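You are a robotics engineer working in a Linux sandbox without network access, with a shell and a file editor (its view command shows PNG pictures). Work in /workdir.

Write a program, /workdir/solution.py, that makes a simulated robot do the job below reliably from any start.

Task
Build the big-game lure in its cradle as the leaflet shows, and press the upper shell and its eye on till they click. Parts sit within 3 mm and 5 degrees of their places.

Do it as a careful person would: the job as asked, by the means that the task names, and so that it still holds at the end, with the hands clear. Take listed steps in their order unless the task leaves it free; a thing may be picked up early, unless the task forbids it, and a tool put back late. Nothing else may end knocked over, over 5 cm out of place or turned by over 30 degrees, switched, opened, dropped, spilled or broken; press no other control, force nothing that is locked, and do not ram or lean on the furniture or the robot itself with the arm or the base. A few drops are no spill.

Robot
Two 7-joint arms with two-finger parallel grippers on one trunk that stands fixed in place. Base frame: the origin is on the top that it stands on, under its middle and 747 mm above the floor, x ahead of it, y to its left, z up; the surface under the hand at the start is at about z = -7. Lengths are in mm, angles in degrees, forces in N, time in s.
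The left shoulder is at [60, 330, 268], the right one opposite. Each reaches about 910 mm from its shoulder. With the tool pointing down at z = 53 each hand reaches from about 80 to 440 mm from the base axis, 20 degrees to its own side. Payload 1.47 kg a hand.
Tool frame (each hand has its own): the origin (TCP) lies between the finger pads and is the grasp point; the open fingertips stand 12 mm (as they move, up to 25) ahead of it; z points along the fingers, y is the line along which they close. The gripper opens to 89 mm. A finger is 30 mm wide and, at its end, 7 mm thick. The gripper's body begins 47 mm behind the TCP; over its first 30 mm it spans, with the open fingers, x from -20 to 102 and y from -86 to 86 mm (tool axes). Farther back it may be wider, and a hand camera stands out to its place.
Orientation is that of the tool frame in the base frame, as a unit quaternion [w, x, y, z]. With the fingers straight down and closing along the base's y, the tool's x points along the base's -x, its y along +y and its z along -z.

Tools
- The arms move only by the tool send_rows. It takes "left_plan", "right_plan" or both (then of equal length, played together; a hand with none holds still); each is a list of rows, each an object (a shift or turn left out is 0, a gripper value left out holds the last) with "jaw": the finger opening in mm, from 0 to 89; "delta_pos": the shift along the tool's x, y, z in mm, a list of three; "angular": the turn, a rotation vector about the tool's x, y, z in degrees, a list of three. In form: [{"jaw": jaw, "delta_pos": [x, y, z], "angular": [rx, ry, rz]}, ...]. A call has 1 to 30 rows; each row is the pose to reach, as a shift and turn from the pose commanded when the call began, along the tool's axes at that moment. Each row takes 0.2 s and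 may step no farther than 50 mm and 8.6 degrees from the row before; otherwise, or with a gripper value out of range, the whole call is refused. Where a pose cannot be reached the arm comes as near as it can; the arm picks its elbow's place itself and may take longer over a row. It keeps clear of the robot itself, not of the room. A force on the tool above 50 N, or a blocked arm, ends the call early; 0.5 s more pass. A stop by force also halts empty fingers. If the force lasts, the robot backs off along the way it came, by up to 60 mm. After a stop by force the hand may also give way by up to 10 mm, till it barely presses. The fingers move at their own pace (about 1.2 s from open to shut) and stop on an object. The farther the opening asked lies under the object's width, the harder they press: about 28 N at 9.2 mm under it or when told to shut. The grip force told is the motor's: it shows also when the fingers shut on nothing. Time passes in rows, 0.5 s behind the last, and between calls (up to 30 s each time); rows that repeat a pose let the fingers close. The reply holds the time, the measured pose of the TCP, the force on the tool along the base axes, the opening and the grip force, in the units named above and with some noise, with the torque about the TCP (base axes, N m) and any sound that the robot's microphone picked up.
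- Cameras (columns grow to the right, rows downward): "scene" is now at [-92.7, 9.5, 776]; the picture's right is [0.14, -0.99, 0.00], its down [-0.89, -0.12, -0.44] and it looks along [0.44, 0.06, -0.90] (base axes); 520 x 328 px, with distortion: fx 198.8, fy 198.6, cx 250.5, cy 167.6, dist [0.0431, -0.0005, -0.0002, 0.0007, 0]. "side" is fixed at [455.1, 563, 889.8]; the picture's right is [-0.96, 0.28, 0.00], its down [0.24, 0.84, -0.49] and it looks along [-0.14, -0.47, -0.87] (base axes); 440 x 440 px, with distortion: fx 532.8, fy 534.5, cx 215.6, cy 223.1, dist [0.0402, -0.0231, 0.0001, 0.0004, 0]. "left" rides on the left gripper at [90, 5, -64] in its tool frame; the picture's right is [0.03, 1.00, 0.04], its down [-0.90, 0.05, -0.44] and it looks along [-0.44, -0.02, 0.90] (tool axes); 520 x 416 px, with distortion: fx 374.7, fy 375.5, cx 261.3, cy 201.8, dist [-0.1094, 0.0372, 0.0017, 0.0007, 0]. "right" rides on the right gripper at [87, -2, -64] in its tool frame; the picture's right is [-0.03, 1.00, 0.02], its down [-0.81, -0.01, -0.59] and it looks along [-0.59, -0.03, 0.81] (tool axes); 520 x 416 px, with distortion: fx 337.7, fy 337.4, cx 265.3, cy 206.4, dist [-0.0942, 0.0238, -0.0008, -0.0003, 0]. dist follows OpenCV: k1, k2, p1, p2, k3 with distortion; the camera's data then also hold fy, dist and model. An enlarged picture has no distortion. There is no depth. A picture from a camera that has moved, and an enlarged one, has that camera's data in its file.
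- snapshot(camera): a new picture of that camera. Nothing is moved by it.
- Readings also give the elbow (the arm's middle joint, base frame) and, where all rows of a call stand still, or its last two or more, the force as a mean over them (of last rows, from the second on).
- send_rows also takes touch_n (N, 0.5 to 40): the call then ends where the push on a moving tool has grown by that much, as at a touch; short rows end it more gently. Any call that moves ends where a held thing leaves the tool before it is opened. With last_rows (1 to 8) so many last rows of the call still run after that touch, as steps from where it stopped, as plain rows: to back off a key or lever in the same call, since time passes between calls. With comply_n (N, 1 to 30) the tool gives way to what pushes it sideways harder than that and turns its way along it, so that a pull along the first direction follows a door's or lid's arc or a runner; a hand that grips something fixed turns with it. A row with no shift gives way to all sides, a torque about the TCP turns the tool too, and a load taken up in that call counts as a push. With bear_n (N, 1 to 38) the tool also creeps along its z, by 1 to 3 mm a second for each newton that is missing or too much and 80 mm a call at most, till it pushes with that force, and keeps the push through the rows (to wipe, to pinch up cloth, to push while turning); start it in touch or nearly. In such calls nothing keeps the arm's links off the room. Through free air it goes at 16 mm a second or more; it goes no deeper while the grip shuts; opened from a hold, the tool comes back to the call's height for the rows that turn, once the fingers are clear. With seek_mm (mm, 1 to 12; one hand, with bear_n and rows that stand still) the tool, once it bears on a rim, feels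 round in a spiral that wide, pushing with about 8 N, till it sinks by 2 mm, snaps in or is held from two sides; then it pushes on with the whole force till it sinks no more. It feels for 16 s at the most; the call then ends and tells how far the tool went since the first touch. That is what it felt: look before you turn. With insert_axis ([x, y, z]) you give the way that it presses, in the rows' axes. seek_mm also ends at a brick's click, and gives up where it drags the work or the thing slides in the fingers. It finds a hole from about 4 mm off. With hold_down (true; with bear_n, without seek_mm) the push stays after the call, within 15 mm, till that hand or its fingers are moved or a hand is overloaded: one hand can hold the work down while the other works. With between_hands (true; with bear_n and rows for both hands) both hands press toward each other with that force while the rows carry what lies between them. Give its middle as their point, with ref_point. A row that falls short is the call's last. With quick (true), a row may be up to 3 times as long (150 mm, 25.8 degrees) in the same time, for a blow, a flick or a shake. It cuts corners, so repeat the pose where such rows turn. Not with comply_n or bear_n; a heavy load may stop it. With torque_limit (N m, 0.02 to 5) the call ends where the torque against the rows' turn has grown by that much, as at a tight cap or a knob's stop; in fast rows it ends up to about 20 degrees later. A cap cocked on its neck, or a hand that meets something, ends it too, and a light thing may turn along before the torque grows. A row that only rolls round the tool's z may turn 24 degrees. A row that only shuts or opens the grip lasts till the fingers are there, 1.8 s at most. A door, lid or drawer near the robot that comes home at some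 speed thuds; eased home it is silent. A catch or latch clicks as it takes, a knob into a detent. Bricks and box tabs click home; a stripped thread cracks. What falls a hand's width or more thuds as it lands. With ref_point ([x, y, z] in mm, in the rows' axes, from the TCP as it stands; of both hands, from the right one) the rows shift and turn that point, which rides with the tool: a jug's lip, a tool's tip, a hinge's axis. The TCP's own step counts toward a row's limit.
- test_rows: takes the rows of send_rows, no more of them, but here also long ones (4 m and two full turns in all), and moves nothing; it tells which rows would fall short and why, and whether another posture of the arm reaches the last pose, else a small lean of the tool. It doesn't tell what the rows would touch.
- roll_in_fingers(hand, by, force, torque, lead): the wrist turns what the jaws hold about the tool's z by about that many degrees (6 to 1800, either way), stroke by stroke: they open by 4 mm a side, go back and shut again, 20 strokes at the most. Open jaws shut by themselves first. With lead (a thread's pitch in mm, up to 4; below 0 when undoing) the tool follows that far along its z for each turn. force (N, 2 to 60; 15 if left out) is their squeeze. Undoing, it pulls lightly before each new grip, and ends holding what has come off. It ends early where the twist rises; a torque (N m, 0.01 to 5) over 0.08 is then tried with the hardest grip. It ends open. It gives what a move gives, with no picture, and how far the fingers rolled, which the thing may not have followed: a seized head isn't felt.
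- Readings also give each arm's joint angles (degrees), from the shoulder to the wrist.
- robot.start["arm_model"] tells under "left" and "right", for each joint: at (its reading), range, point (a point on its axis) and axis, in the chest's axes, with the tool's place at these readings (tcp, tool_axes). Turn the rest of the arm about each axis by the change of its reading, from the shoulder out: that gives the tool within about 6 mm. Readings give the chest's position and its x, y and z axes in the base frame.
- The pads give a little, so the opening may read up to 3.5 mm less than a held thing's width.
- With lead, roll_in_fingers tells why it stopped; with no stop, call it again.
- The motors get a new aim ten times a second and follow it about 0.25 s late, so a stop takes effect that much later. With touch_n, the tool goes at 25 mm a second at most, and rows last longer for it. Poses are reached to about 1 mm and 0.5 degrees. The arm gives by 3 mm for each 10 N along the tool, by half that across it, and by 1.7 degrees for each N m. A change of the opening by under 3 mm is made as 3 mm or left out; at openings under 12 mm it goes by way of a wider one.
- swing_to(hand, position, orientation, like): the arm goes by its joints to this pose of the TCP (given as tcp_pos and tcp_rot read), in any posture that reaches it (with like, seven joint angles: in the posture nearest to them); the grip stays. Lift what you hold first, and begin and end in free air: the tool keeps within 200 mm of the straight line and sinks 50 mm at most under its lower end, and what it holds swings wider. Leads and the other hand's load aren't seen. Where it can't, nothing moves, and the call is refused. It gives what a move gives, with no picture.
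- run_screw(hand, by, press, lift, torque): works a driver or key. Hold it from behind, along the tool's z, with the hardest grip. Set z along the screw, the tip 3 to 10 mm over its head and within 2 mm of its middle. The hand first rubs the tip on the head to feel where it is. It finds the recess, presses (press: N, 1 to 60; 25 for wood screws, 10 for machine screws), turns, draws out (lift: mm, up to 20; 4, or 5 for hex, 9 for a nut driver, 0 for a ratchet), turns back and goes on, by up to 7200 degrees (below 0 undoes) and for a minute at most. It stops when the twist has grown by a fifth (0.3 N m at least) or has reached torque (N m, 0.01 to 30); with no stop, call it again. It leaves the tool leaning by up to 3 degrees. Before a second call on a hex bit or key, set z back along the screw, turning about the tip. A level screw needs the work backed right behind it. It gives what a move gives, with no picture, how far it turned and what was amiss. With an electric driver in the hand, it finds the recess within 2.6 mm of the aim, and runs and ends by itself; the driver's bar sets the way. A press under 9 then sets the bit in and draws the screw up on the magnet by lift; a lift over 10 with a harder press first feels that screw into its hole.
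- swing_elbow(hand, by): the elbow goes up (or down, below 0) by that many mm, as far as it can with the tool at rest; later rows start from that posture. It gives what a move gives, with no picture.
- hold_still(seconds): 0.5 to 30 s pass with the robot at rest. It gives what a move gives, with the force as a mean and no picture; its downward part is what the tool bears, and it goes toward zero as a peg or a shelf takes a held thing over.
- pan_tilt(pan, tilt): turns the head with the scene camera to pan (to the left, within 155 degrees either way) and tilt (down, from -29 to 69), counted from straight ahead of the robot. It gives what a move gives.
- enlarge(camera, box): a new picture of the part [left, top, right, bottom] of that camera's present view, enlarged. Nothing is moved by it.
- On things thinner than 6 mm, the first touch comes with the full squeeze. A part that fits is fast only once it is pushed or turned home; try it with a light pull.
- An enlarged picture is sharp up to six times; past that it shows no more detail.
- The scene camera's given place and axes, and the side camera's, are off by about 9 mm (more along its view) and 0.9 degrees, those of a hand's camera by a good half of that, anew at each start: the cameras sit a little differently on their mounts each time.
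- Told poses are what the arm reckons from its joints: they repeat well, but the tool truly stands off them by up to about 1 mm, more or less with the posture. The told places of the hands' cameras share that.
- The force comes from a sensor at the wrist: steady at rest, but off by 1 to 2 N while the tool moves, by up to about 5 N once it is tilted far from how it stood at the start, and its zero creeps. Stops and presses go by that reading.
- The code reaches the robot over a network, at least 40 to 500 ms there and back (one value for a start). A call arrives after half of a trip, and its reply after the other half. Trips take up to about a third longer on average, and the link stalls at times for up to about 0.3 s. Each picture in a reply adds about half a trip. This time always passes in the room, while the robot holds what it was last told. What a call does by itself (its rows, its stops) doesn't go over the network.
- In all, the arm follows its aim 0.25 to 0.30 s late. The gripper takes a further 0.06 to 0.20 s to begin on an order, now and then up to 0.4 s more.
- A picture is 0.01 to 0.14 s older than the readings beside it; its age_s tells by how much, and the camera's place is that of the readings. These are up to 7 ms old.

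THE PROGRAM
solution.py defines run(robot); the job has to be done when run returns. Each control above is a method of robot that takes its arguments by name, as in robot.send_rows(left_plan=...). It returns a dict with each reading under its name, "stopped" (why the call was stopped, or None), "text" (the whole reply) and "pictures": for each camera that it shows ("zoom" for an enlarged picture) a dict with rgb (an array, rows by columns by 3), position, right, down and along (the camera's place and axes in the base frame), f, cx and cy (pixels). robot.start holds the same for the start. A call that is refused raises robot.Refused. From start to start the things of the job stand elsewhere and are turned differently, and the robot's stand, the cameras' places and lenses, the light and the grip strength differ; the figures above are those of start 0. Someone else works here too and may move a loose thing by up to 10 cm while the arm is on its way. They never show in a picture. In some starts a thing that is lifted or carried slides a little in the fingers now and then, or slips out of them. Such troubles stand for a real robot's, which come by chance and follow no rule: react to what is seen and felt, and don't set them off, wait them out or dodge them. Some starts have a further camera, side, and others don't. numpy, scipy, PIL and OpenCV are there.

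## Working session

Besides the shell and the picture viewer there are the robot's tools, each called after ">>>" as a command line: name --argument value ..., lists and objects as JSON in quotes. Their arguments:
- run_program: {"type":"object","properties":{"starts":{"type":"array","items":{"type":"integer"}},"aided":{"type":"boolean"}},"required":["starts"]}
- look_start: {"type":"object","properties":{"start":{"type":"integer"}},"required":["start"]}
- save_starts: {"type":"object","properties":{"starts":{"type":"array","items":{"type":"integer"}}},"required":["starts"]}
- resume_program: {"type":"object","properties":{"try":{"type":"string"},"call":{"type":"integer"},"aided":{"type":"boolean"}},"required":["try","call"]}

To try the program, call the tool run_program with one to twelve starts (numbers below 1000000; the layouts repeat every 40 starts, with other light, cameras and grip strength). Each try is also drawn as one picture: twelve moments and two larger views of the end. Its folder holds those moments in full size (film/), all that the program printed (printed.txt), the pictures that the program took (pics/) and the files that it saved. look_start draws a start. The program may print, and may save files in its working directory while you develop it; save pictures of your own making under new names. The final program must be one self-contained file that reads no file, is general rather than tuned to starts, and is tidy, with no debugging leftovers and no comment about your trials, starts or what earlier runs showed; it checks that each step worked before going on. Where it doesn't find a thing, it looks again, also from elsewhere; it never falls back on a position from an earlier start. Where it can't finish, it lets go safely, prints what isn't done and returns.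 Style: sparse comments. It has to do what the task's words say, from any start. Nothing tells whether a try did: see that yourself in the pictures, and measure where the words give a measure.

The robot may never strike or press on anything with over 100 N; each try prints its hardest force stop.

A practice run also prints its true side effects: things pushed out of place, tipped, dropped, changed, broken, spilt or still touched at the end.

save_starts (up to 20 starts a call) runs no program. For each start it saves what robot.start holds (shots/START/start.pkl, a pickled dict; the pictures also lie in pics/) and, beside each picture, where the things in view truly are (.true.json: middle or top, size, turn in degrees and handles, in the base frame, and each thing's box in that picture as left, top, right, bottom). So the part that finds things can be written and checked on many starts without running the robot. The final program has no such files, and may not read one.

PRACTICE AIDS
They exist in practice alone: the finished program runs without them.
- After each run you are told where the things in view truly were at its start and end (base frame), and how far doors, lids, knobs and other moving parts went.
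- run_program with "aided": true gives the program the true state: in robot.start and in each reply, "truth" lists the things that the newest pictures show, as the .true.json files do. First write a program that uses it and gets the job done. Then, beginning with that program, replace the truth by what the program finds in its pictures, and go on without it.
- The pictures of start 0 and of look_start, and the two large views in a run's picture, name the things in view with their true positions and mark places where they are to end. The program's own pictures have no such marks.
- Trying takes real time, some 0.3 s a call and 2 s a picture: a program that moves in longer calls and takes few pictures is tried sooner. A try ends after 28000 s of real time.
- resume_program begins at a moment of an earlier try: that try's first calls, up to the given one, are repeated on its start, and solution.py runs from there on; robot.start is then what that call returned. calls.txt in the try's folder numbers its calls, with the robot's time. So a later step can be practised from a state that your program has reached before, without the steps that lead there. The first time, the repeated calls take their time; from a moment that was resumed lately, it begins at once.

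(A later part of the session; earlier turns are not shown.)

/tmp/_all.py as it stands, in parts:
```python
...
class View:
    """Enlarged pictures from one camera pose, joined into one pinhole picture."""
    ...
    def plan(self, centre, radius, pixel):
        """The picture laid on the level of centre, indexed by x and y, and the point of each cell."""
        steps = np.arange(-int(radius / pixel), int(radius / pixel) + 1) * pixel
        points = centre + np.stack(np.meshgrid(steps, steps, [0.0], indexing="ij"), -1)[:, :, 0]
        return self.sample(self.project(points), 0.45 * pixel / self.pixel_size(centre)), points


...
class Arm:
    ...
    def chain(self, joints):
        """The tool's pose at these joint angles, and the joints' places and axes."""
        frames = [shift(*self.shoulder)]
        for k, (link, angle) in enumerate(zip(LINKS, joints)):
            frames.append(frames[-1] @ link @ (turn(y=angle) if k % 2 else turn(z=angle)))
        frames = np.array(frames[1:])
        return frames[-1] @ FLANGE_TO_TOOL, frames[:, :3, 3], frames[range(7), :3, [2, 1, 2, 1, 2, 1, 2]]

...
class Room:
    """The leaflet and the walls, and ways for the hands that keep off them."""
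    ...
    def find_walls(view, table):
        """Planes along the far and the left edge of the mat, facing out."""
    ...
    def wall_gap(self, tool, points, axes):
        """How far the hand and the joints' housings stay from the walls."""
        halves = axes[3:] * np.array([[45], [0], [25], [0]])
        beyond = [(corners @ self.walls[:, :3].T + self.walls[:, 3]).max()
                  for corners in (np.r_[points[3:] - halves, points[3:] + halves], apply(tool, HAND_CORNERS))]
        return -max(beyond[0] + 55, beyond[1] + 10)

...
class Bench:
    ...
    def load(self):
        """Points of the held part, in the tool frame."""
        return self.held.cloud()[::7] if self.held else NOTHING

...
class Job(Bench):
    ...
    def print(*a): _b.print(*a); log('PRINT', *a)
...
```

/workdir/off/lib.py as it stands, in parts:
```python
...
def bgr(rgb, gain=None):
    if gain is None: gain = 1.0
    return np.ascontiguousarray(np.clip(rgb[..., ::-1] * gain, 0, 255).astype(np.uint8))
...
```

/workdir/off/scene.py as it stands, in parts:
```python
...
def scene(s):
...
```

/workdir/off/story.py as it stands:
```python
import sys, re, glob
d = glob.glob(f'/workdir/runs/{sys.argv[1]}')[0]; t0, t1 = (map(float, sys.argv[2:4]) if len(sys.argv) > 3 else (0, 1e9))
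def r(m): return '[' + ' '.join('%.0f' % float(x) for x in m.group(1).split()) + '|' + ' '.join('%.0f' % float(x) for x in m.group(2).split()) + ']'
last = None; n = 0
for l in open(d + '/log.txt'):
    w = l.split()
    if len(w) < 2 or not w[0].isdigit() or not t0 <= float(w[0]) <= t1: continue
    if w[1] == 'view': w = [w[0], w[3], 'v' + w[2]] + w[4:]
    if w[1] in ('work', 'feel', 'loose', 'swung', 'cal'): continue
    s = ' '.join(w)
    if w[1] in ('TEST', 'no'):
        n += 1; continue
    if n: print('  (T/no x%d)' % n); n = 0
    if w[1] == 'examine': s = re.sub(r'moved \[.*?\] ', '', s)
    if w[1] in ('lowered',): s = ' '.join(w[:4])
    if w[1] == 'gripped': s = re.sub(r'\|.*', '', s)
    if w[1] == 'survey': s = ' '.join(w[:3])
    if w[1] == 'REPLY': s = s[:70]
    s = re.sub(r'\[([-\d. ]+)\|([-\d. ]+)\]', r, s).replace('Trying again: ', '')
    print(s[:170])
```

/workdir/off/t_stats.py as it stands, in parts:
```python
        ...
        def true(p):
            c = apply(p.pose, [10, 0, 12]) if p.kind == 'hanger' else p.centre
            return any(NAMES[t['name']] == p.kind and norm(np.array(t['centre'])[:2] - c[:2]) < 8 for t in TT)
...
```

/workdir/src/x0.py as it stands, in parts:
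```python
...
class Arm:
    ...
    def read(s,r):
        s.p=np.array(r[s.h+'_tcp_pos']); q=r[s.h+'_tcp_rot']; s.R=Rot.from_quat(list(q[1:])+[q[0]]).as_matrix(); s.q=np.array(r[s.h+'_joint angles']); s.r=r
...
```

>>> run_program --starts '[107,109,113,123,127,144,158]' --aided true

```text
start 107: the program ran to its end; ended at 1467 s after 952 calls; force stops 0; side effects: none; picture: runs/022_start107/film.png
truly, at the start (base frame, mm): lure cradle middle [247.0, 35.0, 16.0], turned 175.0 degrees; lower lure shell middle [200.0, 345.0, 22.0], turned 100.0 degrees; brass weight middle [362.0, -349.0, 22.0], turned 165.0 degrees; brass weight middle [284.0, -240.0, 22.0], turned -126.0 degrees; brass weight middle [392.0, -332.0, 22.0], turned -65.0 degrees; lure rattle middle [340.0, -303.0, 22.0], turned -129.0 degrees; lure rattle middle [337.0, -258.0, 22.0], turned -47.0 degrees; hook hanger middle [223.0, -218.0, 12.0], turned -70.0 degrees; hook hanger middle [234.0, -326.0, 12.0], turned 99.0 degrees; hook hanger middle [283.0, -184.0, 21.0], turned 152.0 degrees; diving lip middle [378.0, -308.0, 26.0], turned -83.0 degrees; upper lure shell middle [296.0, 344.0, 20.0], turned 112.0 degrees; lure eye middle [277.0, -350.0, 20.0], turned -83.0 degrees; lure leaflet middle [535.0, 136.0, 132.0], turned -84.0 degrees; orange t-shirt middle [417.0, -540.0, 31.0], its own corners (two of the hem, then the upper outer ends) [[431.0, -618.0, 1.0], [414.0, -547.0, 0.0], [510.0, -480.0, 0.0], [347.0, -603.0, 0.0]], the middle of its top edge [430.0, -454.0, 4.0], 21% lying open; lure fittings board middle [319.0, -262.0, 9.0], turned -83.0 degrees
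truly, at the end (base frame, mm): lure cradle middle [247.0, 35.0, 16.0], turned 175.0 degrees; lower lure shell middle [248.0, 26.0, 34.0], turned 175.0 degrees; brass weight middle [252.0, 39.0, 38.0], turned -73.0 degrees; brass weight middle [302.0, 28.0, 38.0], turned -124.0 degrees; brass weight middle [277.0, 34.0, 38.0], turned 58.0 degrees; lure rattle middle [200.0, 19.0, 38.0], turned -178.0 degrees; lure rattle middle [232.0, 14.0, 38.0], turned -7.0 degrees; hook hanger middle [139.0, 35.0, 37.0], turned 175.0 degrees; hook hanger middle [220.0, 54.0, 37.0], turned 86.0 degrees; hook hanger middle [357.0, 16.0, 37.0], turned -5.0 degrees; diving lip middle [164.0, 62.0, 39.0], turned 122.0 degrees; upper lure shell middle [248.0, 26.0, 50.0], turned 175.0 degrees; lure eye middle [162.0, 30.0, 62.0], turned -40.0 degrees; lure body board middle [257.0, 338.0, 4.0], turned -86.0 degrees; orange t-shirt middle [417.0, -540.0, 31.0], its own corners (two of the hem, then the upper outer ends) [[431.0, -618.0, 1.0], [414.0, -547.0, 0.0], [510.0, -480.0, 0.0], [347.0, -603.0, 0.0]], the middle of its top edge [430.0, -454.0, 4.0], 21% lying open; folded orange t-shirt middle [142.0, -558.0, 30.0], turned -82.0 degrees
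Trying again: DROP weight f0.1.
Trying again: the rattle is not where it was.
Trying again: DROP rattle f0.4.
Trying again: DROP hanger f0.6.
Trying again: DROP lip f0.0.
Trying again: there is no way to take the lip.
Trying again: there is no way to take the lip.
Trying again: there is no way to take the lip.
Trying again: there is no way to take the lip.
Trying again: the lip is not where it was.
Trying again: DROP eye f0.3.
The lure is built.

start 109: the program ran to its end; ended at 1178 s after 670 calls; force stops 0; side effects: none; picture: runs/022_start109/film.png
truly, at the start (base frame, mm): lure cradle middle [330.0, 30.0, 13.0], turned -89.0 degrees; lower lure shell middle [222.0, 339.0, 19.0], turned 97.0 degrees; brass weight middle [365.0, -334.0, 19.0], turned 20.0 degrees; brass weight middle [431.0, -247.0, 19.0], turned 81.0 degrees; brass weight middle [412.0, -352.0, 11.0], turned -114.0 degrees; lure rattle middle [379.0, -161.0, 22.0], turned -164.0 degrees; lure rattle middle [421.0, -155.0, 11.0], turned 96.0 degrees; hook hanger middle [339.0, -157.0, 18.0], turned -131.0 degrees; hook hanger middle [305.0, -220.0, 18.0], turned 29.0 degrees; hook hanger middle [253.0, -238.0, 18.0], turned 175.0 degrees; diving lip middle [399.0, -292.0, 22.0], turned -77.0 degrees; upper lure shell middle [308.0, 329.0, 17.0], turned 112.0 degrees; lure eye middle [305.0, -335.0, 18.0], turned 95.0 degrees; orange t-shirt middle [435.0, -523.0, 30.0], its own corners (two of the hem, then the upper outer ends) [[447.0, -601.0, 0.0], [432.0, -530.0, 0.0], [529.0, -465.0, 0.0], [364.0, -584.0, 0.0]], the middle of its top edge [450.0, -438.0, 4.0], 21% lying open; lure leaflet middle [564.0, 123.0, 131.0], turned -81.0 degrees; folded orange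 t-shirt middle [159.0, -535.0, 30.0], turned -84.0 degrees
truly, at the end (base frame, mm): lure cradle middle [330.0, 30.0, 13.0], turned -89.0 degrees; lower lure shell middle [338.0, 32.0, 29.0], turned -88.0 degrees; brass weight middle [330.0, 78.0, 32.0], turned 77.0 degrees; brass weight middle [327.0, 55.0, 32.0], turned 148.0 degrees; brass weight middle [327.0, 33.0, 32.0], turned -78.0 degrees; lure rattle middle [766.0, -262.0, 6.0], turned 4.0 degrees; lure rattle middle [350.0, 19.0, 32.0], turned 129.0 degrees; hook hanger middle [339.0, -157.0, 18.0], turned -131.0 degrees; hook hanger middle [305.0, -220.0, 18.0], turned 29.0 degrees; hook hanger middle [253.0, -238.0, 18.0], turned 175.0 degrees; diving lip middle [399.0, -292.0, 22.0], turned -77.0 degrees; upper lure shell middle [308.0, 329.0, 17.0], turned 112.0 degrees; lure eye middle [305.0, -335.0, 18.0], turned 95.0 degrees; folded orange t-shirt middle [159.0, -535.0, 30.0], turned -84.0 degrees; lure body board middle [288.0, 332.0, 3.0], turned -80.0 degrees; folded orange t-shirt middle [169.0, -530.0, 9.0], turned -86.0 degrees
Trying again: DROP weight f0.5.
Trying again: DROP rattle f1.0.
Giving up: no rattle is to be seen.
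Not done: rattle at 44 mm, hanger at 91 mm, hanger at 28 mm, hanger at -91 mm, lip, upper shell, eye.

start 113: the program ran to its end; ended at 1218 s after 776 calls; force stops 0; side effects: none; picture: runs/022_start113/film.png
truly, at the start (base frame, mm): lure cradle middle [293.0, -31.0, 12.0], turned -92.0 degrees; lower lure shell middle [373.0, 260.0, 17.0], turned -109.0 degrees; brass weight middle [335.0, -303.0, 18.0], turned -18.0 degrees; brass weight middle [318.0, -216.0, 2.0], turned -165.0 degrees; brass weight middle [206.0, -341.0, 18.0], turned 136.0 degrees; lure rattle middle [321.0, -440.0, 18.0], turned -168.0 degrees; lure rattle middle [309.0, -346.0, 18.0], turned 12.0 degrees; hook hanger middle [221.0, -236.0, 17.0], turned -10.0 degrees; hook hanger middle [242.0, -340.0, 17.0], turned -56.0 degrees; hook hanger middle [270.0, -415.0, 17.0], turned 149.0 degrees; diving lip middle [314.0, -396.0, 22.0], turned -97.0 degrees; upper lure shell middle [302.0, 315.0, 15.0], turned -124.0 degrees; lure eye middle [195.0, -413.0, 18.0], turned -95.0 degrees; lure leaflet middle [572.0, -37.0, 129.0], turned -92.0 degrees; orange t-shirt middle [292.0, -625.0, 28.0], its own corners (two of the hem, then the upper outer ends) [[288.0, -704.0, -3.0], [287.0, -631.0, -3.0], [395.0, -586.0, -3.0], [210.0, -671.0, -3.0]], the middle of its top edge [322.0, -544.0, 1.0], 21% lying open; lure fittings board middle [260.0, -339.0, 6.0], turned -95.0 degrees
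truly, at the end (base frame, mm): lure cradle middle [293.0, -31.0, 12.0], turned -92.0 degrees; lower lure shell middle [302.0, -30.0, 28.0], turned -92.0 degrees; brass weight middle [290.0, -28.0, 31.0], turned -124.0 degrees; brass weight middle [292.0, -5.0, 31.0], turned 42.0 degrees; brass weight middle [297.0, 19.0, 31.0], turned -159.0 degrees; lure rattle middle [310.0, -73.0, 31.0], turned -55.0 degrees; lure rattle middle [313.0, -44.0, 31.0], turned -142.0 degrees; hook hanger middle [299.0, -129.0, 30.0], turned -92.0 degrees; hook hanger middle [278.0, -57.0, 30.0], turned 177.0 degrees; hook hanger middle [268.0, -463.0, 1.0], turned -149.0 degrees; diving lip middle [314.0, -396.0, 22.0], turned -97.0 degrees; upper lure shell middle [302.0, 315.0, 15.0], turned -124.0 degrees; lure eye middle [195.0, -413.0, 18.0], turned -95.0 degrees; orange t-shirt middle [292.0, -625.0, 28.0], its own corners (two of the hem, then the upper outer ends) [[288.0, -704.0, -3.0], [287.0, -631.0, -3.0], [395.0, -586.0, -3.0], [210.0, -671.0, -3.0]], the middle of its top edge [322.0, -544.0, 1.0], 21% lying open; lure body board middle [334.0, 294.0, 1.0], turned -108.0 degrees; lure fittings board middle [260.0, -339.0, 6.0], turned -95.0 degrees
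Trying again: DROP weight f0.1.
Trying again: the weight is not where it was.
Trying again: DROP rattle f0.9.
Trying again: the rattle at 14 mm does not go in.
Trying again: the rattle at 14 mm does not go in.
Trying again: DROP hanger f0.0.
Trying again: there is no way to take the hanger.
Trying again: there is no way to take the hanger.
Trying again: there is no way to take the hanger.
Trying again: there is no way to take the hanger.
Trying again: there is no way to take the hanger.
Trying again: the hanger is not where it was.
Giving up: there is no way to take the hanger.
Not done: hanger at -91 mm, lip, upper shell, eye.

start 123: the program ran to its end; ended at 2085 s after 1334 calls; force stops 0; side effects: lure eye is still touched; picture: runs/022_start123/film.png
truly, at the start (base frame, mm): lure cradle middle [248.0, -82.0, 6.0], turned 3.0 degrees; lower lure shell middle [396.0, 213.0, 12.0], turned -113.0 degrees; brass weight middle [268.0, -445.0, 13.0], turned -30.0 degrees; brass weight middle [311.0, -418.0, 13.0], turned 40.0 degrees; brass weight middle [226.0, -302.0, 13.0], turned -94.0 degrees; lure rattle middle [262.0, -245.0, 13.0], turned -2.0 degrees; lure rattle middle [171.0, -292.0, 3.0], turned 50.0 degrees; hook hanger middle [321.0, -363.0, 12.0], turned -15.0 degrees; hook hanger middle [224.0, -423.0, 12.0], turned -111.0 degrees; hook hanger middle [316.0, -256.0, 12.0], turned 105.0 degrees; diving lip middle [294.0, -403.0, 17.0], turned -105.0 degrees; upper lure shell middle [287.0, 271.0, 10.0], turned 67.0 degrees; lure eye middle [184.0, -402.0, 13.0], turned -105.0 degrees; lure leaflet middle [554.0, -58.0, 124.0], turned -105.0 degrees; folded orange t-shirt middle [16.0, -587.0, 22.0], turned -96.0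 degrees; folded orange t-shirt middle [26.0, -585.0, 1.0], turned -98.0 degrees
truly, at the end (base frame, mm): lure cradle middle [247.0, -83.0, 6.0], turned 2.0 degrees; lower lure shell middle [247.0, -75.0, 22.0], turned 3.0 degrees; brass weight middle [246.0, -87.0, 25.0], turned -43.0 degrees; brass weight middle [200.0, -84.0, 25.0], turned 119.0 degrees; brass weight middle [223.0, -86.0, 25.0], turned 125.0 degrees; lure rattle middle [288.0, -64.0, 25.0], turned 117.0 degrees; lure rattle middle [259.0, -63.0, 25.0], turned 86.0 degrees; hook hanger middle [343.0, -71.0, 24.0], turned 2.0 degrees; hook hanger middle [274.0, -97.0, 24.0], turned -87.0 degrees; hook hanger middle [151.0, -80.0, 24.0], turned -178.0 degrees; diving lip middle [324.0, -96.0, 26.0], turned -48.0 degrees; upper lure shell middle [247.0, -75.0, 36.0], turned 3.0 degrees; lure eye middle [349.0, -34.0, 91.0], turned 40.0 degrees; lure leaflet middle [554.0, -58.0, 124.0], turned -105.0 degrees; lure body board middle [334.0, 228.0, -4.0], turned -105.0 degrees; lure fittings board middle [256.0, -339.0, 1.0], turned -105.0 degrees
Trying again: DROP weight f0.0.
Trying again: the part slipped out of the fingers.
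Trying again: DROP rattle f0.6.
Trying again: DROP hanger f0.0.
Trying again: there is no way to take the hanger.
Trying again: there is no way to take the hanger.
Trying again: there is no way to take the hanger.
Trying again: DROP lip f0.6.
Trying again: the fingers missed the lip.
Trying again: the fingers missed the lip.
Trying again: the part slipped out of the fingers.
Trying again: the part slipped out of the fingers.
Trying again: DROP eye f0.7.
Trying again: the fingers met something above the eye.
Trying again: the right arm finds no way.
Giving up: no eye is to be seen.
Not done: eye.

start 127: the program ran to its end; ended at 1335 s after 869 calls; force stops 0; side effects: none; picture: runs/022_start127/film.png
truly, at the start (base frame, mm): lure cradle middle [282.0, -155.0, 16.0], turned -22.0 degrees; lower lure shell middle [210.0, 175.0, 22.0], turned -75.0 degrees; brass weight middle [506.0, -508.0, 23.0], turned 160.0 degrees; brass weight middle [428.0, -527.0, 23.0], turned -93.0 degrees; brass weight middle [334.0, -350.0, 23.0], turned -102.0 degrees; lure rattle middle [496.0, -438.0, 23.0], turned 128.0 degrees; lure rattle middle [366.0, -434.0, 23.0], turned -165.0 degrees; hook hanger middle [319.0, -416.0, 12.0], turned 12.0 degrees; hook hanger middle [458.0, -355.0, 21.0], turned 119.0 degrees; hook hanger middle [440.0, -473.0, 21.0], turned -109.0 degrees; diving lip middle [464.0, -456.0, 26.0], turned -82.0 degrees; upper lure shell middle [329.0, 193.0, 20.0], turned 141.0 degrees; lure eye middle [377.0, -526.0, 22.0], turned -72.0 degrees; lure leaflet middle [595.0, -74.0, 132.0], turned -74.0 degrees; lure fittings board middle [409.0, -431.0, 10.0], turned -72.0 degrees; folded orange t-shirt middle [267.0, -730.0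, 31.0], turned -75.0 degrees
truly, at the end (base frame, mm): lure cradle middle [282.0, -155.0, 16.0], turned -22.0 degrees; lower lure shell middle [285.0, -146.0, 33.0], turned -22.0 degrees; brass weight middle [257.0, -146.0, 36.0], turned 152.0 degrees; brass weight middle [235.0, -133.0, 36.0], turned -15.0 degrees; brass weight middle [278.0, -158.0, 36.0], turned 166.0 degrees; lure rattle middle [303.0, -140.0, 36.0], turned 179.0 degrees; lure rattle middle [331.0, -154.0, 36.0], turned -129.0 degrees; hook hanger middle [382.0, -186.0, 35.0], turned -21.0 degrees; hook hanger middle [188.0, -107.0, 35.0], turned 159.0 degrees; hook hanger middle [302.0, -181.0, 35.0], turned -113.0 degrees; diving lip middle [242.0, -167.0, 38.0], turned -113.0 degrees; upper lure shell middle [329.0, 193.0, 20.0], turned 141.0 degrees; lure eye middle [377.0, -526.0, 22.0], turned -72.0 degrees; lure body board middle [265.0, 185.0, 4.0], turned -75.0 degrees; folded orange t-shirt middle [267.0, -730.0, 31.0], turned -75.0 degrees; lure fittings board middle [409.0, -431.0, 10.0], turned -72.0 degrees
Trying again: the left arm did not arrive (stopped (left hand): the arm was blocked; the commanded pose is now the measured one).
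Trying again: DROP weight f0.8.
Trying again: DROP rattle f0.6.
Trying again: DROP hanger f0.0.
Trying again: there is no way to take the hanger.
Trying again: DROP lip f0.6.
Trying again: the lip is not where it was.
Trying again: the fingers met something above the lip.
Trying again: the left arm did not arrive (out of reach).
Trying again: the fingers met something above the lip.
Trying again: there is no way to take the lip.
Giving up: there is no way to take the lip.
Not done: lip, upper shell, eye.

start 144: the program ran to its end; ended at 1414 s after 786 calls; force stops 0; side effects: none; picture: runs/022_start144/film.png
truly, at the start (base frame, mm): lure cradle middle [308.0, -25.0, 8.0], turned 179.0 degrees; lower lure shell middle [361.0, 340.0, 14.0], turned 87.0 degrees; brass weight middle [313.0, -282.0, 14.0], turned 59.0 degrees; brass weight middle [340.0, -283.0, 14.0], turned 71.0 degrees; brass weight middle [266.0, -184.0, 5.0], turned 69.0 degrees; lure rattle middle [343.0, -170.0, 14.0], turned -52.0 degrees; lure rattle middle [381.0, -244.0, 14.0], turned -101.0 degrees; hook hanger middle [259.0, -331.0, 4.0], turned -80.0 degrees; hook hanger middle [417.0, -298.0, 12.0], turned 42.0 degrees; hook hanger middle [343.0, -324.0, 12.0], turned -177.0 degrees; diving lip middle [387.0, -295.0, 17.0], turned -89.0 degrees; upper lure shell middle [253.0, 358.0, 11.0], turned -79.0 degrees; lure eye middle [293.0, -300.0, 11.0], turned -100.0 degrees; lure leaflet middle [577.0, 36.0, 124.0], turned -88.0 degrees; orange t-shirt middle [431.0, -523.0, 23.0], its own corners (two of the hem, then the upper outer ends) [[441.0, -601.0, -8.0], [427.0, -530.0, -8.0], [525.0, -467.0, -8.0], [358.0, -583.0, -8.0]], the middle of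 its top edge [447.0, -438.0, -4.0], 21% lying open; folded orange t-shirt middle [155.0, -531.0, 22.0], turned -84.0 degrees
truly, at the end (base frame, mm): lure cradle middle [308.0, -25.0, 8.0], turned 179.0 degrees; lower lure shell middle [309.0, -35.0, 26.0], turned 180.0 degrees; brass weight middle [312.0, -21.0, 29.0], turned -165.0 degrees; brass weight middle [338.0, -24.0, 29.0], turned 83.0 degrees; brass weight middle [363.0, -28.0, 29.0], turned 56.0 degrees; lure rattle middle [295.0, -48.0, 29.0], turned -29.0 degrees; lure rattle middle [263.0, -45.0, 29.0], turned 84.0 degrees; hook hanger middle [280.0, -9.0, 28.0], turned 90.0 degrees; hook hanger middle [201.0, -34.0, 28.0], turned 180.0 degrees; hook hanger middle [418.0, -36.0, 28.0], turned -2.0 degrees; diving lip middle [224.0, -6.0, 30.0], turned 126.0 degrees; upper lure shell middle [309.0, -35.0, 42.0], turned 180.0 degrees; lure eye middle [224.0, -37.0, 53.0], turned 166.0 degrees; folded orange t-shirt middle [155.0, -531.0, 22.0], turned -84.0 degrees; lure body board middle [307.0, 351.0, -4.0], turned -85.0 degrees; folded orange t-shirt middle [164.0, -527.0, 1.0], turned -87.0 degrees
Trying again: DROP weight f0.2.
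Trying again: DROP rattle f0.0.
Trying again: DROP hanger f0.3.
Trying again: DROP lip f0.0.
Trying again: DROP eye f0.5.
The lure is built.

start 158: the program ran to its end; ended at 2082 s after 1286 calls; force stops 0; side effects: none; picture: runs/022_start158/film.png
truly, at the start (base frame, mm): lure cradle middle [300.0, 41.0, 14.0], turned 12.0 degrees; lower lure shell middle [378.0, 378.0, 20.0], turned -99.0 degrees; brass weight middle [384.0, -170.0, 20.0], turned -93.0 degrees; brass weight middle [269.0, -221.0, 20.0], turned -98.0 degrees; brass weight middle [229.0, -212.0, 11.0], turned -88.0 degrees; lure rattle middle [208.0, -147.0, 6.0], turned -89.0 degrees; lure rattle middle [257.0, -381.0, 11.0], turned 2.0 degrees; hook hanger middle [395.0, -262.0, 19.0], turned -30.0 degrees; hook hanger middle [397.0, -378.0, 10.0], turned -134.0 degrees; hook hanger middle [277.0, -283.0, 19.0], turned 173.0 degrees; diving lip middle [382.0, -307.0, 24.0], turned -87.0 degrees; upper lure shell middle [292.0, 354.0, 18.0], turned -105.0 degrees; lure eye middle [271.0, -339.0, 19.0], turned -87.0 degrees; lure leaflet middle [592.0, 132.0, 131.0], turned -89.0 degrees; orange t-shirt middle [397.0, -551.0, 30.0], its own corners (two of the hem, then the upper outer ends) [[404.0, -630.0, 0.0], [393.0, -558.0, 0.0], [494.0, -499.0, -1.0], [322.0, -608.0, -1.0]], the middle of its top edge [417.0, -467.0, 3.0], 21% lying open; lure fittings board middle [323.0, -262.0, 8.0], turned -87.0 degrees
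truly, at the end (base frame, mm): lure cradle middle [300.0, 41.0, 14.0], turned 12.0 degrees; lower lure shell middle [300.0, 48.0, 30.0], turned 13.0 degrees; brass weight middle [301.0, 36.0, 33.0], turned 2.0 degrees; brass weight middle [254.0, 31.0, 33.0], turned -68.0 degrees; brass weight middle [278.0, 33.0, 33.0], turned -164.0 degrees; lure rattle middle [339.0, 68.0, 33.0], turned -36.0 degrees; lure rattle middle [311.0, 63.0, 33.0], turned -91.0 degrees; hook hanger middle [203.0, 27.0, 32.0], turned -167.0 degrees; hook hanger middle [332.0, 31.0, 32.0], turned -78.0 degrees; hook hanger middle [397.0, 70.0, 32.0], turned 13.0 degrees; diving lip middle [382.0, 41.0, 34.0], turned -38.0 degrees; upper lure shell middle [300.0, 48.0, 45.0], turned 13.0 degrees; lure eye middle [375.0, 68.0, 55.0], turned 74.0 degrees; orange t-shirt middle [397.0, -551.0, 30.0], its own corners (two of the hem, then the upper outer ends) [[404.0, -630.0, 0.0], [393.0, -558.0, 0.0], [494.0, -499.0, -1.0], [322.0, -608.0, -1.0]], the middle of its top edge [417.0, -467.0, 3.0], 21% lying open; lure body board middle [318.0, 318.0, 3.0], turned -92.0 degrees; folded orange t-shirt middle [121.0, -545.0, 29.0], turned -87.0 degrees
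Trying again: DROP weight f0.6.
Trying again: DROP rattle f0.9.
Trying again: the part slipped out of the fingers.
Trying again: DROP hanger f0.2.
Trying again: the hanger is not where it was.
Trying again: the fingers missed the hanger.
Trying again: the hanger is not where it was.
Trying again: there is no way to take the hanger.
Trying again: the fingers missed the hanger.
Trying again: DROP lip f0.2.
Trying again: DROP eye f0.6.
The lure is built.
```

```bash
cd /workdir; python3 off/story.py 022_start127 | grep -B5 -A3 "was blocked" | cut -c1-170 | head -12; cat > off/t_stuck.py <<'E'
import pickle, sys
m, ch, calls = pickle.load(open(f'/workdir/runs/{sys.argv[1]}/calls.pkl','rb')); t0, t1 = map(float, sys.argv[2:4]); n = 0; last = None
for c in calls:
    t = c['before']['t']; s = c['args'].get('hand') or [k for k in c['args'] if 'plan' in k][0][:-5]
    if t0 < t < t1:
        if c['name'] == 'test_rows':
            n += 1
            if n < 2: print('  T', c['after']['text'][:130].replace('\n', ' '))
        elif 'refused' in c: print(t, c['name'], c['refused'][:40], [round(x) for x in c['args'].get('position', [])])
        else: n = 0; print(t, s, c['name'][:5], [round(x) for x in c['after'][s + '_tcp_pos']], [round(x) for x in c['after'][s + '_joint angles']], str(c['after']['stopped'] or '')[:45])
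E
python3 off/story.py 022_start123 | grep -B9 "finds no way" | cut -c1-170 | head -12
```

```text
195 plan lower shell left 2.98 tool [219 141 37|180 10 -75] grip [35 0 10|180 10 0] put [317 -160 48|180 10 -22]
204 gripped 57.30 57.10 from 73.10 off [-0.32 0.23 -0.14
211 held lower 0.83 [-0.24 0.09 -0.01] [-0.16 -0.16 0.16] y 0.09
221 lowered True 0.80
228 CHECK v7 lower shell 0.94 1.00 [0.46 1.07 0.82]
233 REPLY {'stopped': 'stopped (left hand): the arm was blocked; the c
233 PRINT the left arm did not arrive (stopped (left hand): the arm was blocked; the commanded pose is now the measured one).
236 plan weight at -50 mm right 0.00 tool [334 -351 48|180 -0 -6] grip [0 0 41|180 0 0] put [235 -134 64|180 0 47]
240 examine v8 weight 0.76 [334 -350 9|2 -1 11] foot 8.89
244 examine v9 weight 0.82 [334 -350 9|-0 -0 3] foot 9.34
1891 plan eye right 18.92 tool [378 -148 23|179 9 130] grip [-14 0 -21|0 -8 180] put [338 -16 34|180 -74 -57]
1905 examine v133 eye 0.77 [385 -159 -1|-180 -0 -8] foot 0.64
1910 examine v134 eye 0.75 [384 -159 -2|180 -0 -8] foot -0.56
  (T/no x2)
1910 plan eye right 23.40 tool [377 -147 18|180 8 122] grip [-14 0 -21|0 -8 180] put [338 -16 34|180 -74 -57]
1923 gripped 13.40 13.57 from 29.57 off [-1.10 2.47 -0.49
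1926 swing refused
1935 held eye 0.73 [-0.19 -0.47 -0.16] [ 1.06 -0.09 -0.15] y -0.47
  (T/no x44)
1935 PRINT the right arm finds no way.
```

```bash
cd /workdir; python3 off/t_stuck.py 022_start127 224 235; grep "^[0-9]* room" runs/022_start127/log.txt | tail -1; echo; python3 off/t_stuck.py 022_start123 1922 1950 | head -14; awk '$1>=1935 && $1<=1936' runs/022_start123/log.txt | grep -v "view\|held" | cut -c1-120 | head -8
```

```text
  T every row is in reach
224.3 left send_ [271, -187, 188] [47, 20, 24, 99, -9, 62, -38] 
227.7 left swing [292, 113, 253] [42, -31, 1, 141, 1, 70, -4] 
230.8 left swing [320, 177, 268] [25, -35, 4, 141, 3, 74, -6] stopped (left hand): the arm was blocked; the
232.8 left send_ [320, 177, 268] [25, -35, 4, 141, 3, 74, -6] 
  T every row is in reach
233.8 left swing [308, 353, 305] [-5, -46, 0, 142, 0, 84, 0] 
13 room [510.26 -101.09 -5.00|0.0 0.0 16.0] [   0.97    0.24    0.   -727.1    -0.24    0.97    0.   -500.69] [-589.96 -194.59]

1922.6 right send_ [376, -147, 95] [22, -7, 12, 149, -12, 39, -80] 
  T every row is in reach
1925.5 swing_to it found no way there; nothing moved [353, -68, 102]
1925.5 right send_ [347, -51, 104] [58, 29, 23, 137, 97, -64, -19] 
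1931.8 right send_ [337, -15, 107] [84, 72, -21, 67, 146, -95, -42] 
  T right hand would fall short: row 1, 2, 3, 4, 5, 6, 7 (row 1: joint 5, 6 at its end (1 is at the shoulder); short by 24.0 mm and 26
1934.6 right send_ [337, -15, 107] [84, 72, -21, 67, 146, -95, -42] 
1941.6 right send_ [337, -15, 107] [84, 72, -21, 67, 146, -95, -42] 
  T right hand would fall short: row 1, 2, 3, 4, 5 (row 1: joint 5, 6 at its end (1 is at the shoulder); short by 15.0 mm and 24.0 deg
1942.9 right send_ [337, -15, 107] [84, 72, -21, 67, 146, -95, -42] 
1949.9 right send_ [337, -15, 107] [84, 72, -21, 67, 146, -95, -42] 
1935 no swing
1935 no move [337.39 -15.60 107.25|179.4 -74.1 -57.6] False
1935 TEST 8 right hand would fall short: row 1, 2, 3, 4, 5, 6, 7 (row 1: joint 5, 6 at its end (1 is at the shoulder); s
1935 no swing
1935 no move [225.03 -142.40 305.00|180.0 0.0 48.7] False
1935 TEST 8 right hand would fall short: row 1, 2, 3, 4, 5, 6, 7 (row 1: joint 5, 6 at its end (1 is at the shoulder); s
1935 no swing
1935 no move [264.66 -97.35 305.00|180.0 0.0 48.7] False
```

```bash
cd /workdir; for s in 113 123 127 107; do echo "== $s"; python3 off/story.py 022_start$s | grep -B5 -m2 "no way to take" | grep -v "^--\|CHECK\|lowered\|held" | cut -c1-150 | head -11; done
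```

```text
== 113
  (T/no x1)
999 plan cost 425.43
999 PRINT there is no way to take the hanger.
1008 survey v78
1031 survey v79
  (T/no x1)
1031 plan cost 74.72
1031 PRINT there is no way to take the hanger.
== 123
912 plan hanger at -91 mm right 21.91 tool [370 -244 23|180 -45 -43] grip [-0 -24 30|180 45 -90] put [191 -21 41|180 45 63]
917 examine v66 hanger 0.80 [390 -265 -11|-77 65 58] foot -22.45
  (T/no x1)
924 examine v67 hanger 0.70 [392 -264 -6|-84 -26 44] foot -2.82
924 plan cost 82.20
924 PRINT there is no way to take the hanger.
937 survey v68
937 PRINT there is no way to take the hanger.
== 127
664 examine v63 lip 0.68 [460 -431 22|0 -6 -83] foot 8.47
664 plan hanger at -91 mm right 16.12 tool [463 -455 41|174 -0 7] grip [26 0 16|180 0 90] put [195 -68 53|-180 0 68]
675 gripped 56.30 56.92 from 72.92 off [0.05 0.28 -0.36
692 PRINT there is no way to take the hanger.
1191 survey v95
1210 survey v96
1226 survey v97
1250 survey v98
1250 plan cost 70.01
1250 PRINT there is no way to take the lip.
== 107
876 plan lip right 0.53 tool [377 -310 52|-180 1 97] grip [30 -0 27|180 0 180] put [163 62 66|180 0 -55]
887 gripped 3.20 2.96 from 18.96 off [0.01 0.23 0.10
891 PRINT DROP lip f0.0.
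896 survey v75
896 plan cost 76.89
896 PRINT there is no way to take the lip.
930 survey v76
930 plan cost 83.99
930 PRINT there is no way to take the lip.Exception ignored on flushing sys.stdout:
BrokenPipeError: [Errno 32] Broken pipe
```

```bash
cd /workdir; cat > /tmp/q.py <<'E'
exec(open('/workdir/off/scene.py').read())
m, ch, calls = pickle.load(open('/workdir/runs/022_start127/calls.pkl','rb'))
j = scene(7); a = j.left; j.room.walls = np.array([[0.97,0.24,0,-727.1],[-0.24,0.97,0,-500.69]])
for c in calls:
    if c['name']=='swing_to' and 227 < c['before']['t'] < 235:
        print(c['args']['position'], np.round(c['args']['like']), c['after']['t'], c['after']['left_ft_force'], c['after']['left_elbow'])
        if c['after']['stopped']: print({k: v for k, v in c['after'].items() if not k.startswith(('left','right','chest','head','text'))})
worst = sorted((round(j.room.wall_gap(*a.chain(a.senses * c['after']['left_joint angles']))), c['after']['t'], c['after']['left_elbow']) for c in calls if c['name'] != 'test_rows' and 'after' in c)
print(worst[:1], worst[10:11])
print(scene(7).room.walls)
E
python3 /tmp/q.py; grep -l "was blocked" runs/*/log.txt; grep "^[0-9]* room" runs/022_start127/log.txt
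```

```text
[292.16780510685606, 112.71724115302027, 252.8827290924225] [ 43. -31.  -0. 141.  -0.  70.  -4.] 230.8 [-0.3, 0.4, 0.9] [-20.0, 399.9, 546.1]
[308.73420674913933, 353.05993734112815, 305.0] [ -5. -46.  -0. 142.   0.  84.  -0.] 232.8 [0.2, 0.9, 0.4] [-55.2, 379.2, 538.1]
{'stopped': 'stopped (left hand): the arm was blocked; the commanded pose is now the measured one', 't': 232.8, 'the left forearm leant on something, up to 50 N': '', 'hardest press of base, trunk or arm so far': '42 N', 'stops so far': 1, 'stopped (left hand)': 'the arm was blocked; the commanded pose is now the measured one'}
[308.73420674913933, 353.05993734112815, 305.0] [ -5. -46.  -0. 142.   0.  84.  -0.] 235.5 [0.3, 0.3, 0.7] [-115.0, 315.0, 508.1]
[(28, 230.8, [-20.0, 399.9, 546.1])] [(52, 28.4, [-114.9, 331.9, 509.2])]
[[   0.97    0.25    0.   -697.21]
 [  -0.25    0.97    0.   -450.13]]
runs/011_start7/log.txt
runs/022_start127/log.txt
0 room [510.26 -101.09 -5.00|0.0 0.0 16.0] [   0.97    0.24    0.   -726.88   -0.24    0.97    0.   -502.14] [-590.14 -195.87]
13 room [510.26 -101.09 -5.00|0.0 0.0 16.0] [   0.97    0.24    0.   -727.1    -0.24    0.97    0.   -500.69] [-589.96 -194.59]
```

```bash
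cd /workdir; grep -h "^[0-9]* room" runs/*_start7/log.txt | tail -2; grep calibrated runs/022_start127/log.txt | head -1;  python3 - <<'E'
import json
for t in json.load(open('/workdir/shots/7/pics/000_scene.true.json'))['things']:
    if 'cradle' in t['name'] or 'leaflet' in t['name']: print(t['name'], t['centre'], t['yaw'])
E
ls runs/022_start127/pics | head -14 | tr '\n' ' '; ls runs/022_start127/film | tr '\n' ' '; grep -h "leant" runs/*/log.txt | cut -c1-60 | head
```

```text
0 room [508.08 -122.52 -5.00|0.0 0.0 16.0] [   0.97    0.25    0.   -706.13   -0.25    0.97    0.   -457.95] [-565.11 -153.62]
13 room [508.08 -122.52 -5.00|0.0 0.0 16.0] [   0.97    0.24    0.   -717.08   -0.24    0.97    0.   -460.02] [-580.2  -153.82]
60 calibrated [0.56 0.25 0.64|-0.1 -0.1 0.1] [285.27 -147.23 20.09|0.0 0.0 -22.1] 1.03 0.36
lure cradle [282.0, -155.0, 16.0] -22.0
lure leaflet [595.0, -74.0, 132.0] -74.0
000_left.json 000_left.png 000_right.json 000_right.png 000_scene.json 000_scene.png 000_side.json 000_side.png 002_scene.json 002_scene.png 003_zoom.json 003_zoom.png 004_zoom.json 004_zoom.png 00_0s.png 01_26s.png 02_62s.png 03_137s.png 04_198s.png 05_290s.png 06_404s.png 07_567s.png 08_800s.png 09_947s.png 10_1126s.png 11_1335s.png 135 REPLY {'stopped': 'stopped in row 7 (left hand): the arm
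233 REPLY {'stopped': 'stopped (left hand): the arm was bloc
```

```bash
cd /workdir; cat > off/t_wall.py <<'E'
exec(open('/workdir/off/lib.py').read())
from PIL import Image
def sview(run):
    fs = sorted(glob.glob(f'/workdir/runs/{run}/pics/*_zoom.json'))[:8]; pics = []
    for f in fs:
        d = json.load(open(f)); d['rgb'] = np.array(Image.open(f[:-5] + '.png').convert('RGB')); pics.append(d)
    return View(pics[4:8])
if __name__ == '__main__':
    ims = []
    for run in sys.argv[1:]:
        v = sview(run); w = Room.find_walls(v, -5.0); print(run, w.ravel())
        flat, points = v.plan(np.array([300, 0, -5.0]), 1000, 4.0); im = bgr(flat)
        for pl in w: im[np.abs(points @ pl[:3] + pl[3]) < 2] = (0, 0, 255)
        ims.append(np.ascontiguousarray(im[100:440, 180:480][::-1, ::-1]))
    cv2.imwrite('/workdir/v/show.png', cv2.resize(np.hstack(ims), None, fx=1.6, fy=1.6))
E
python3 off/t_wall.py 022_start127 $(ls runs | grep "_start7$" | tail -1)
```

```text
022_start127 [   0.97    0.24    0.   -727.1    -0.24    0.97    0.   -500.69]
016_start7 [   0.97    0.24    0.   -717.08   -0.24    0.97    0.   -460.02]
```

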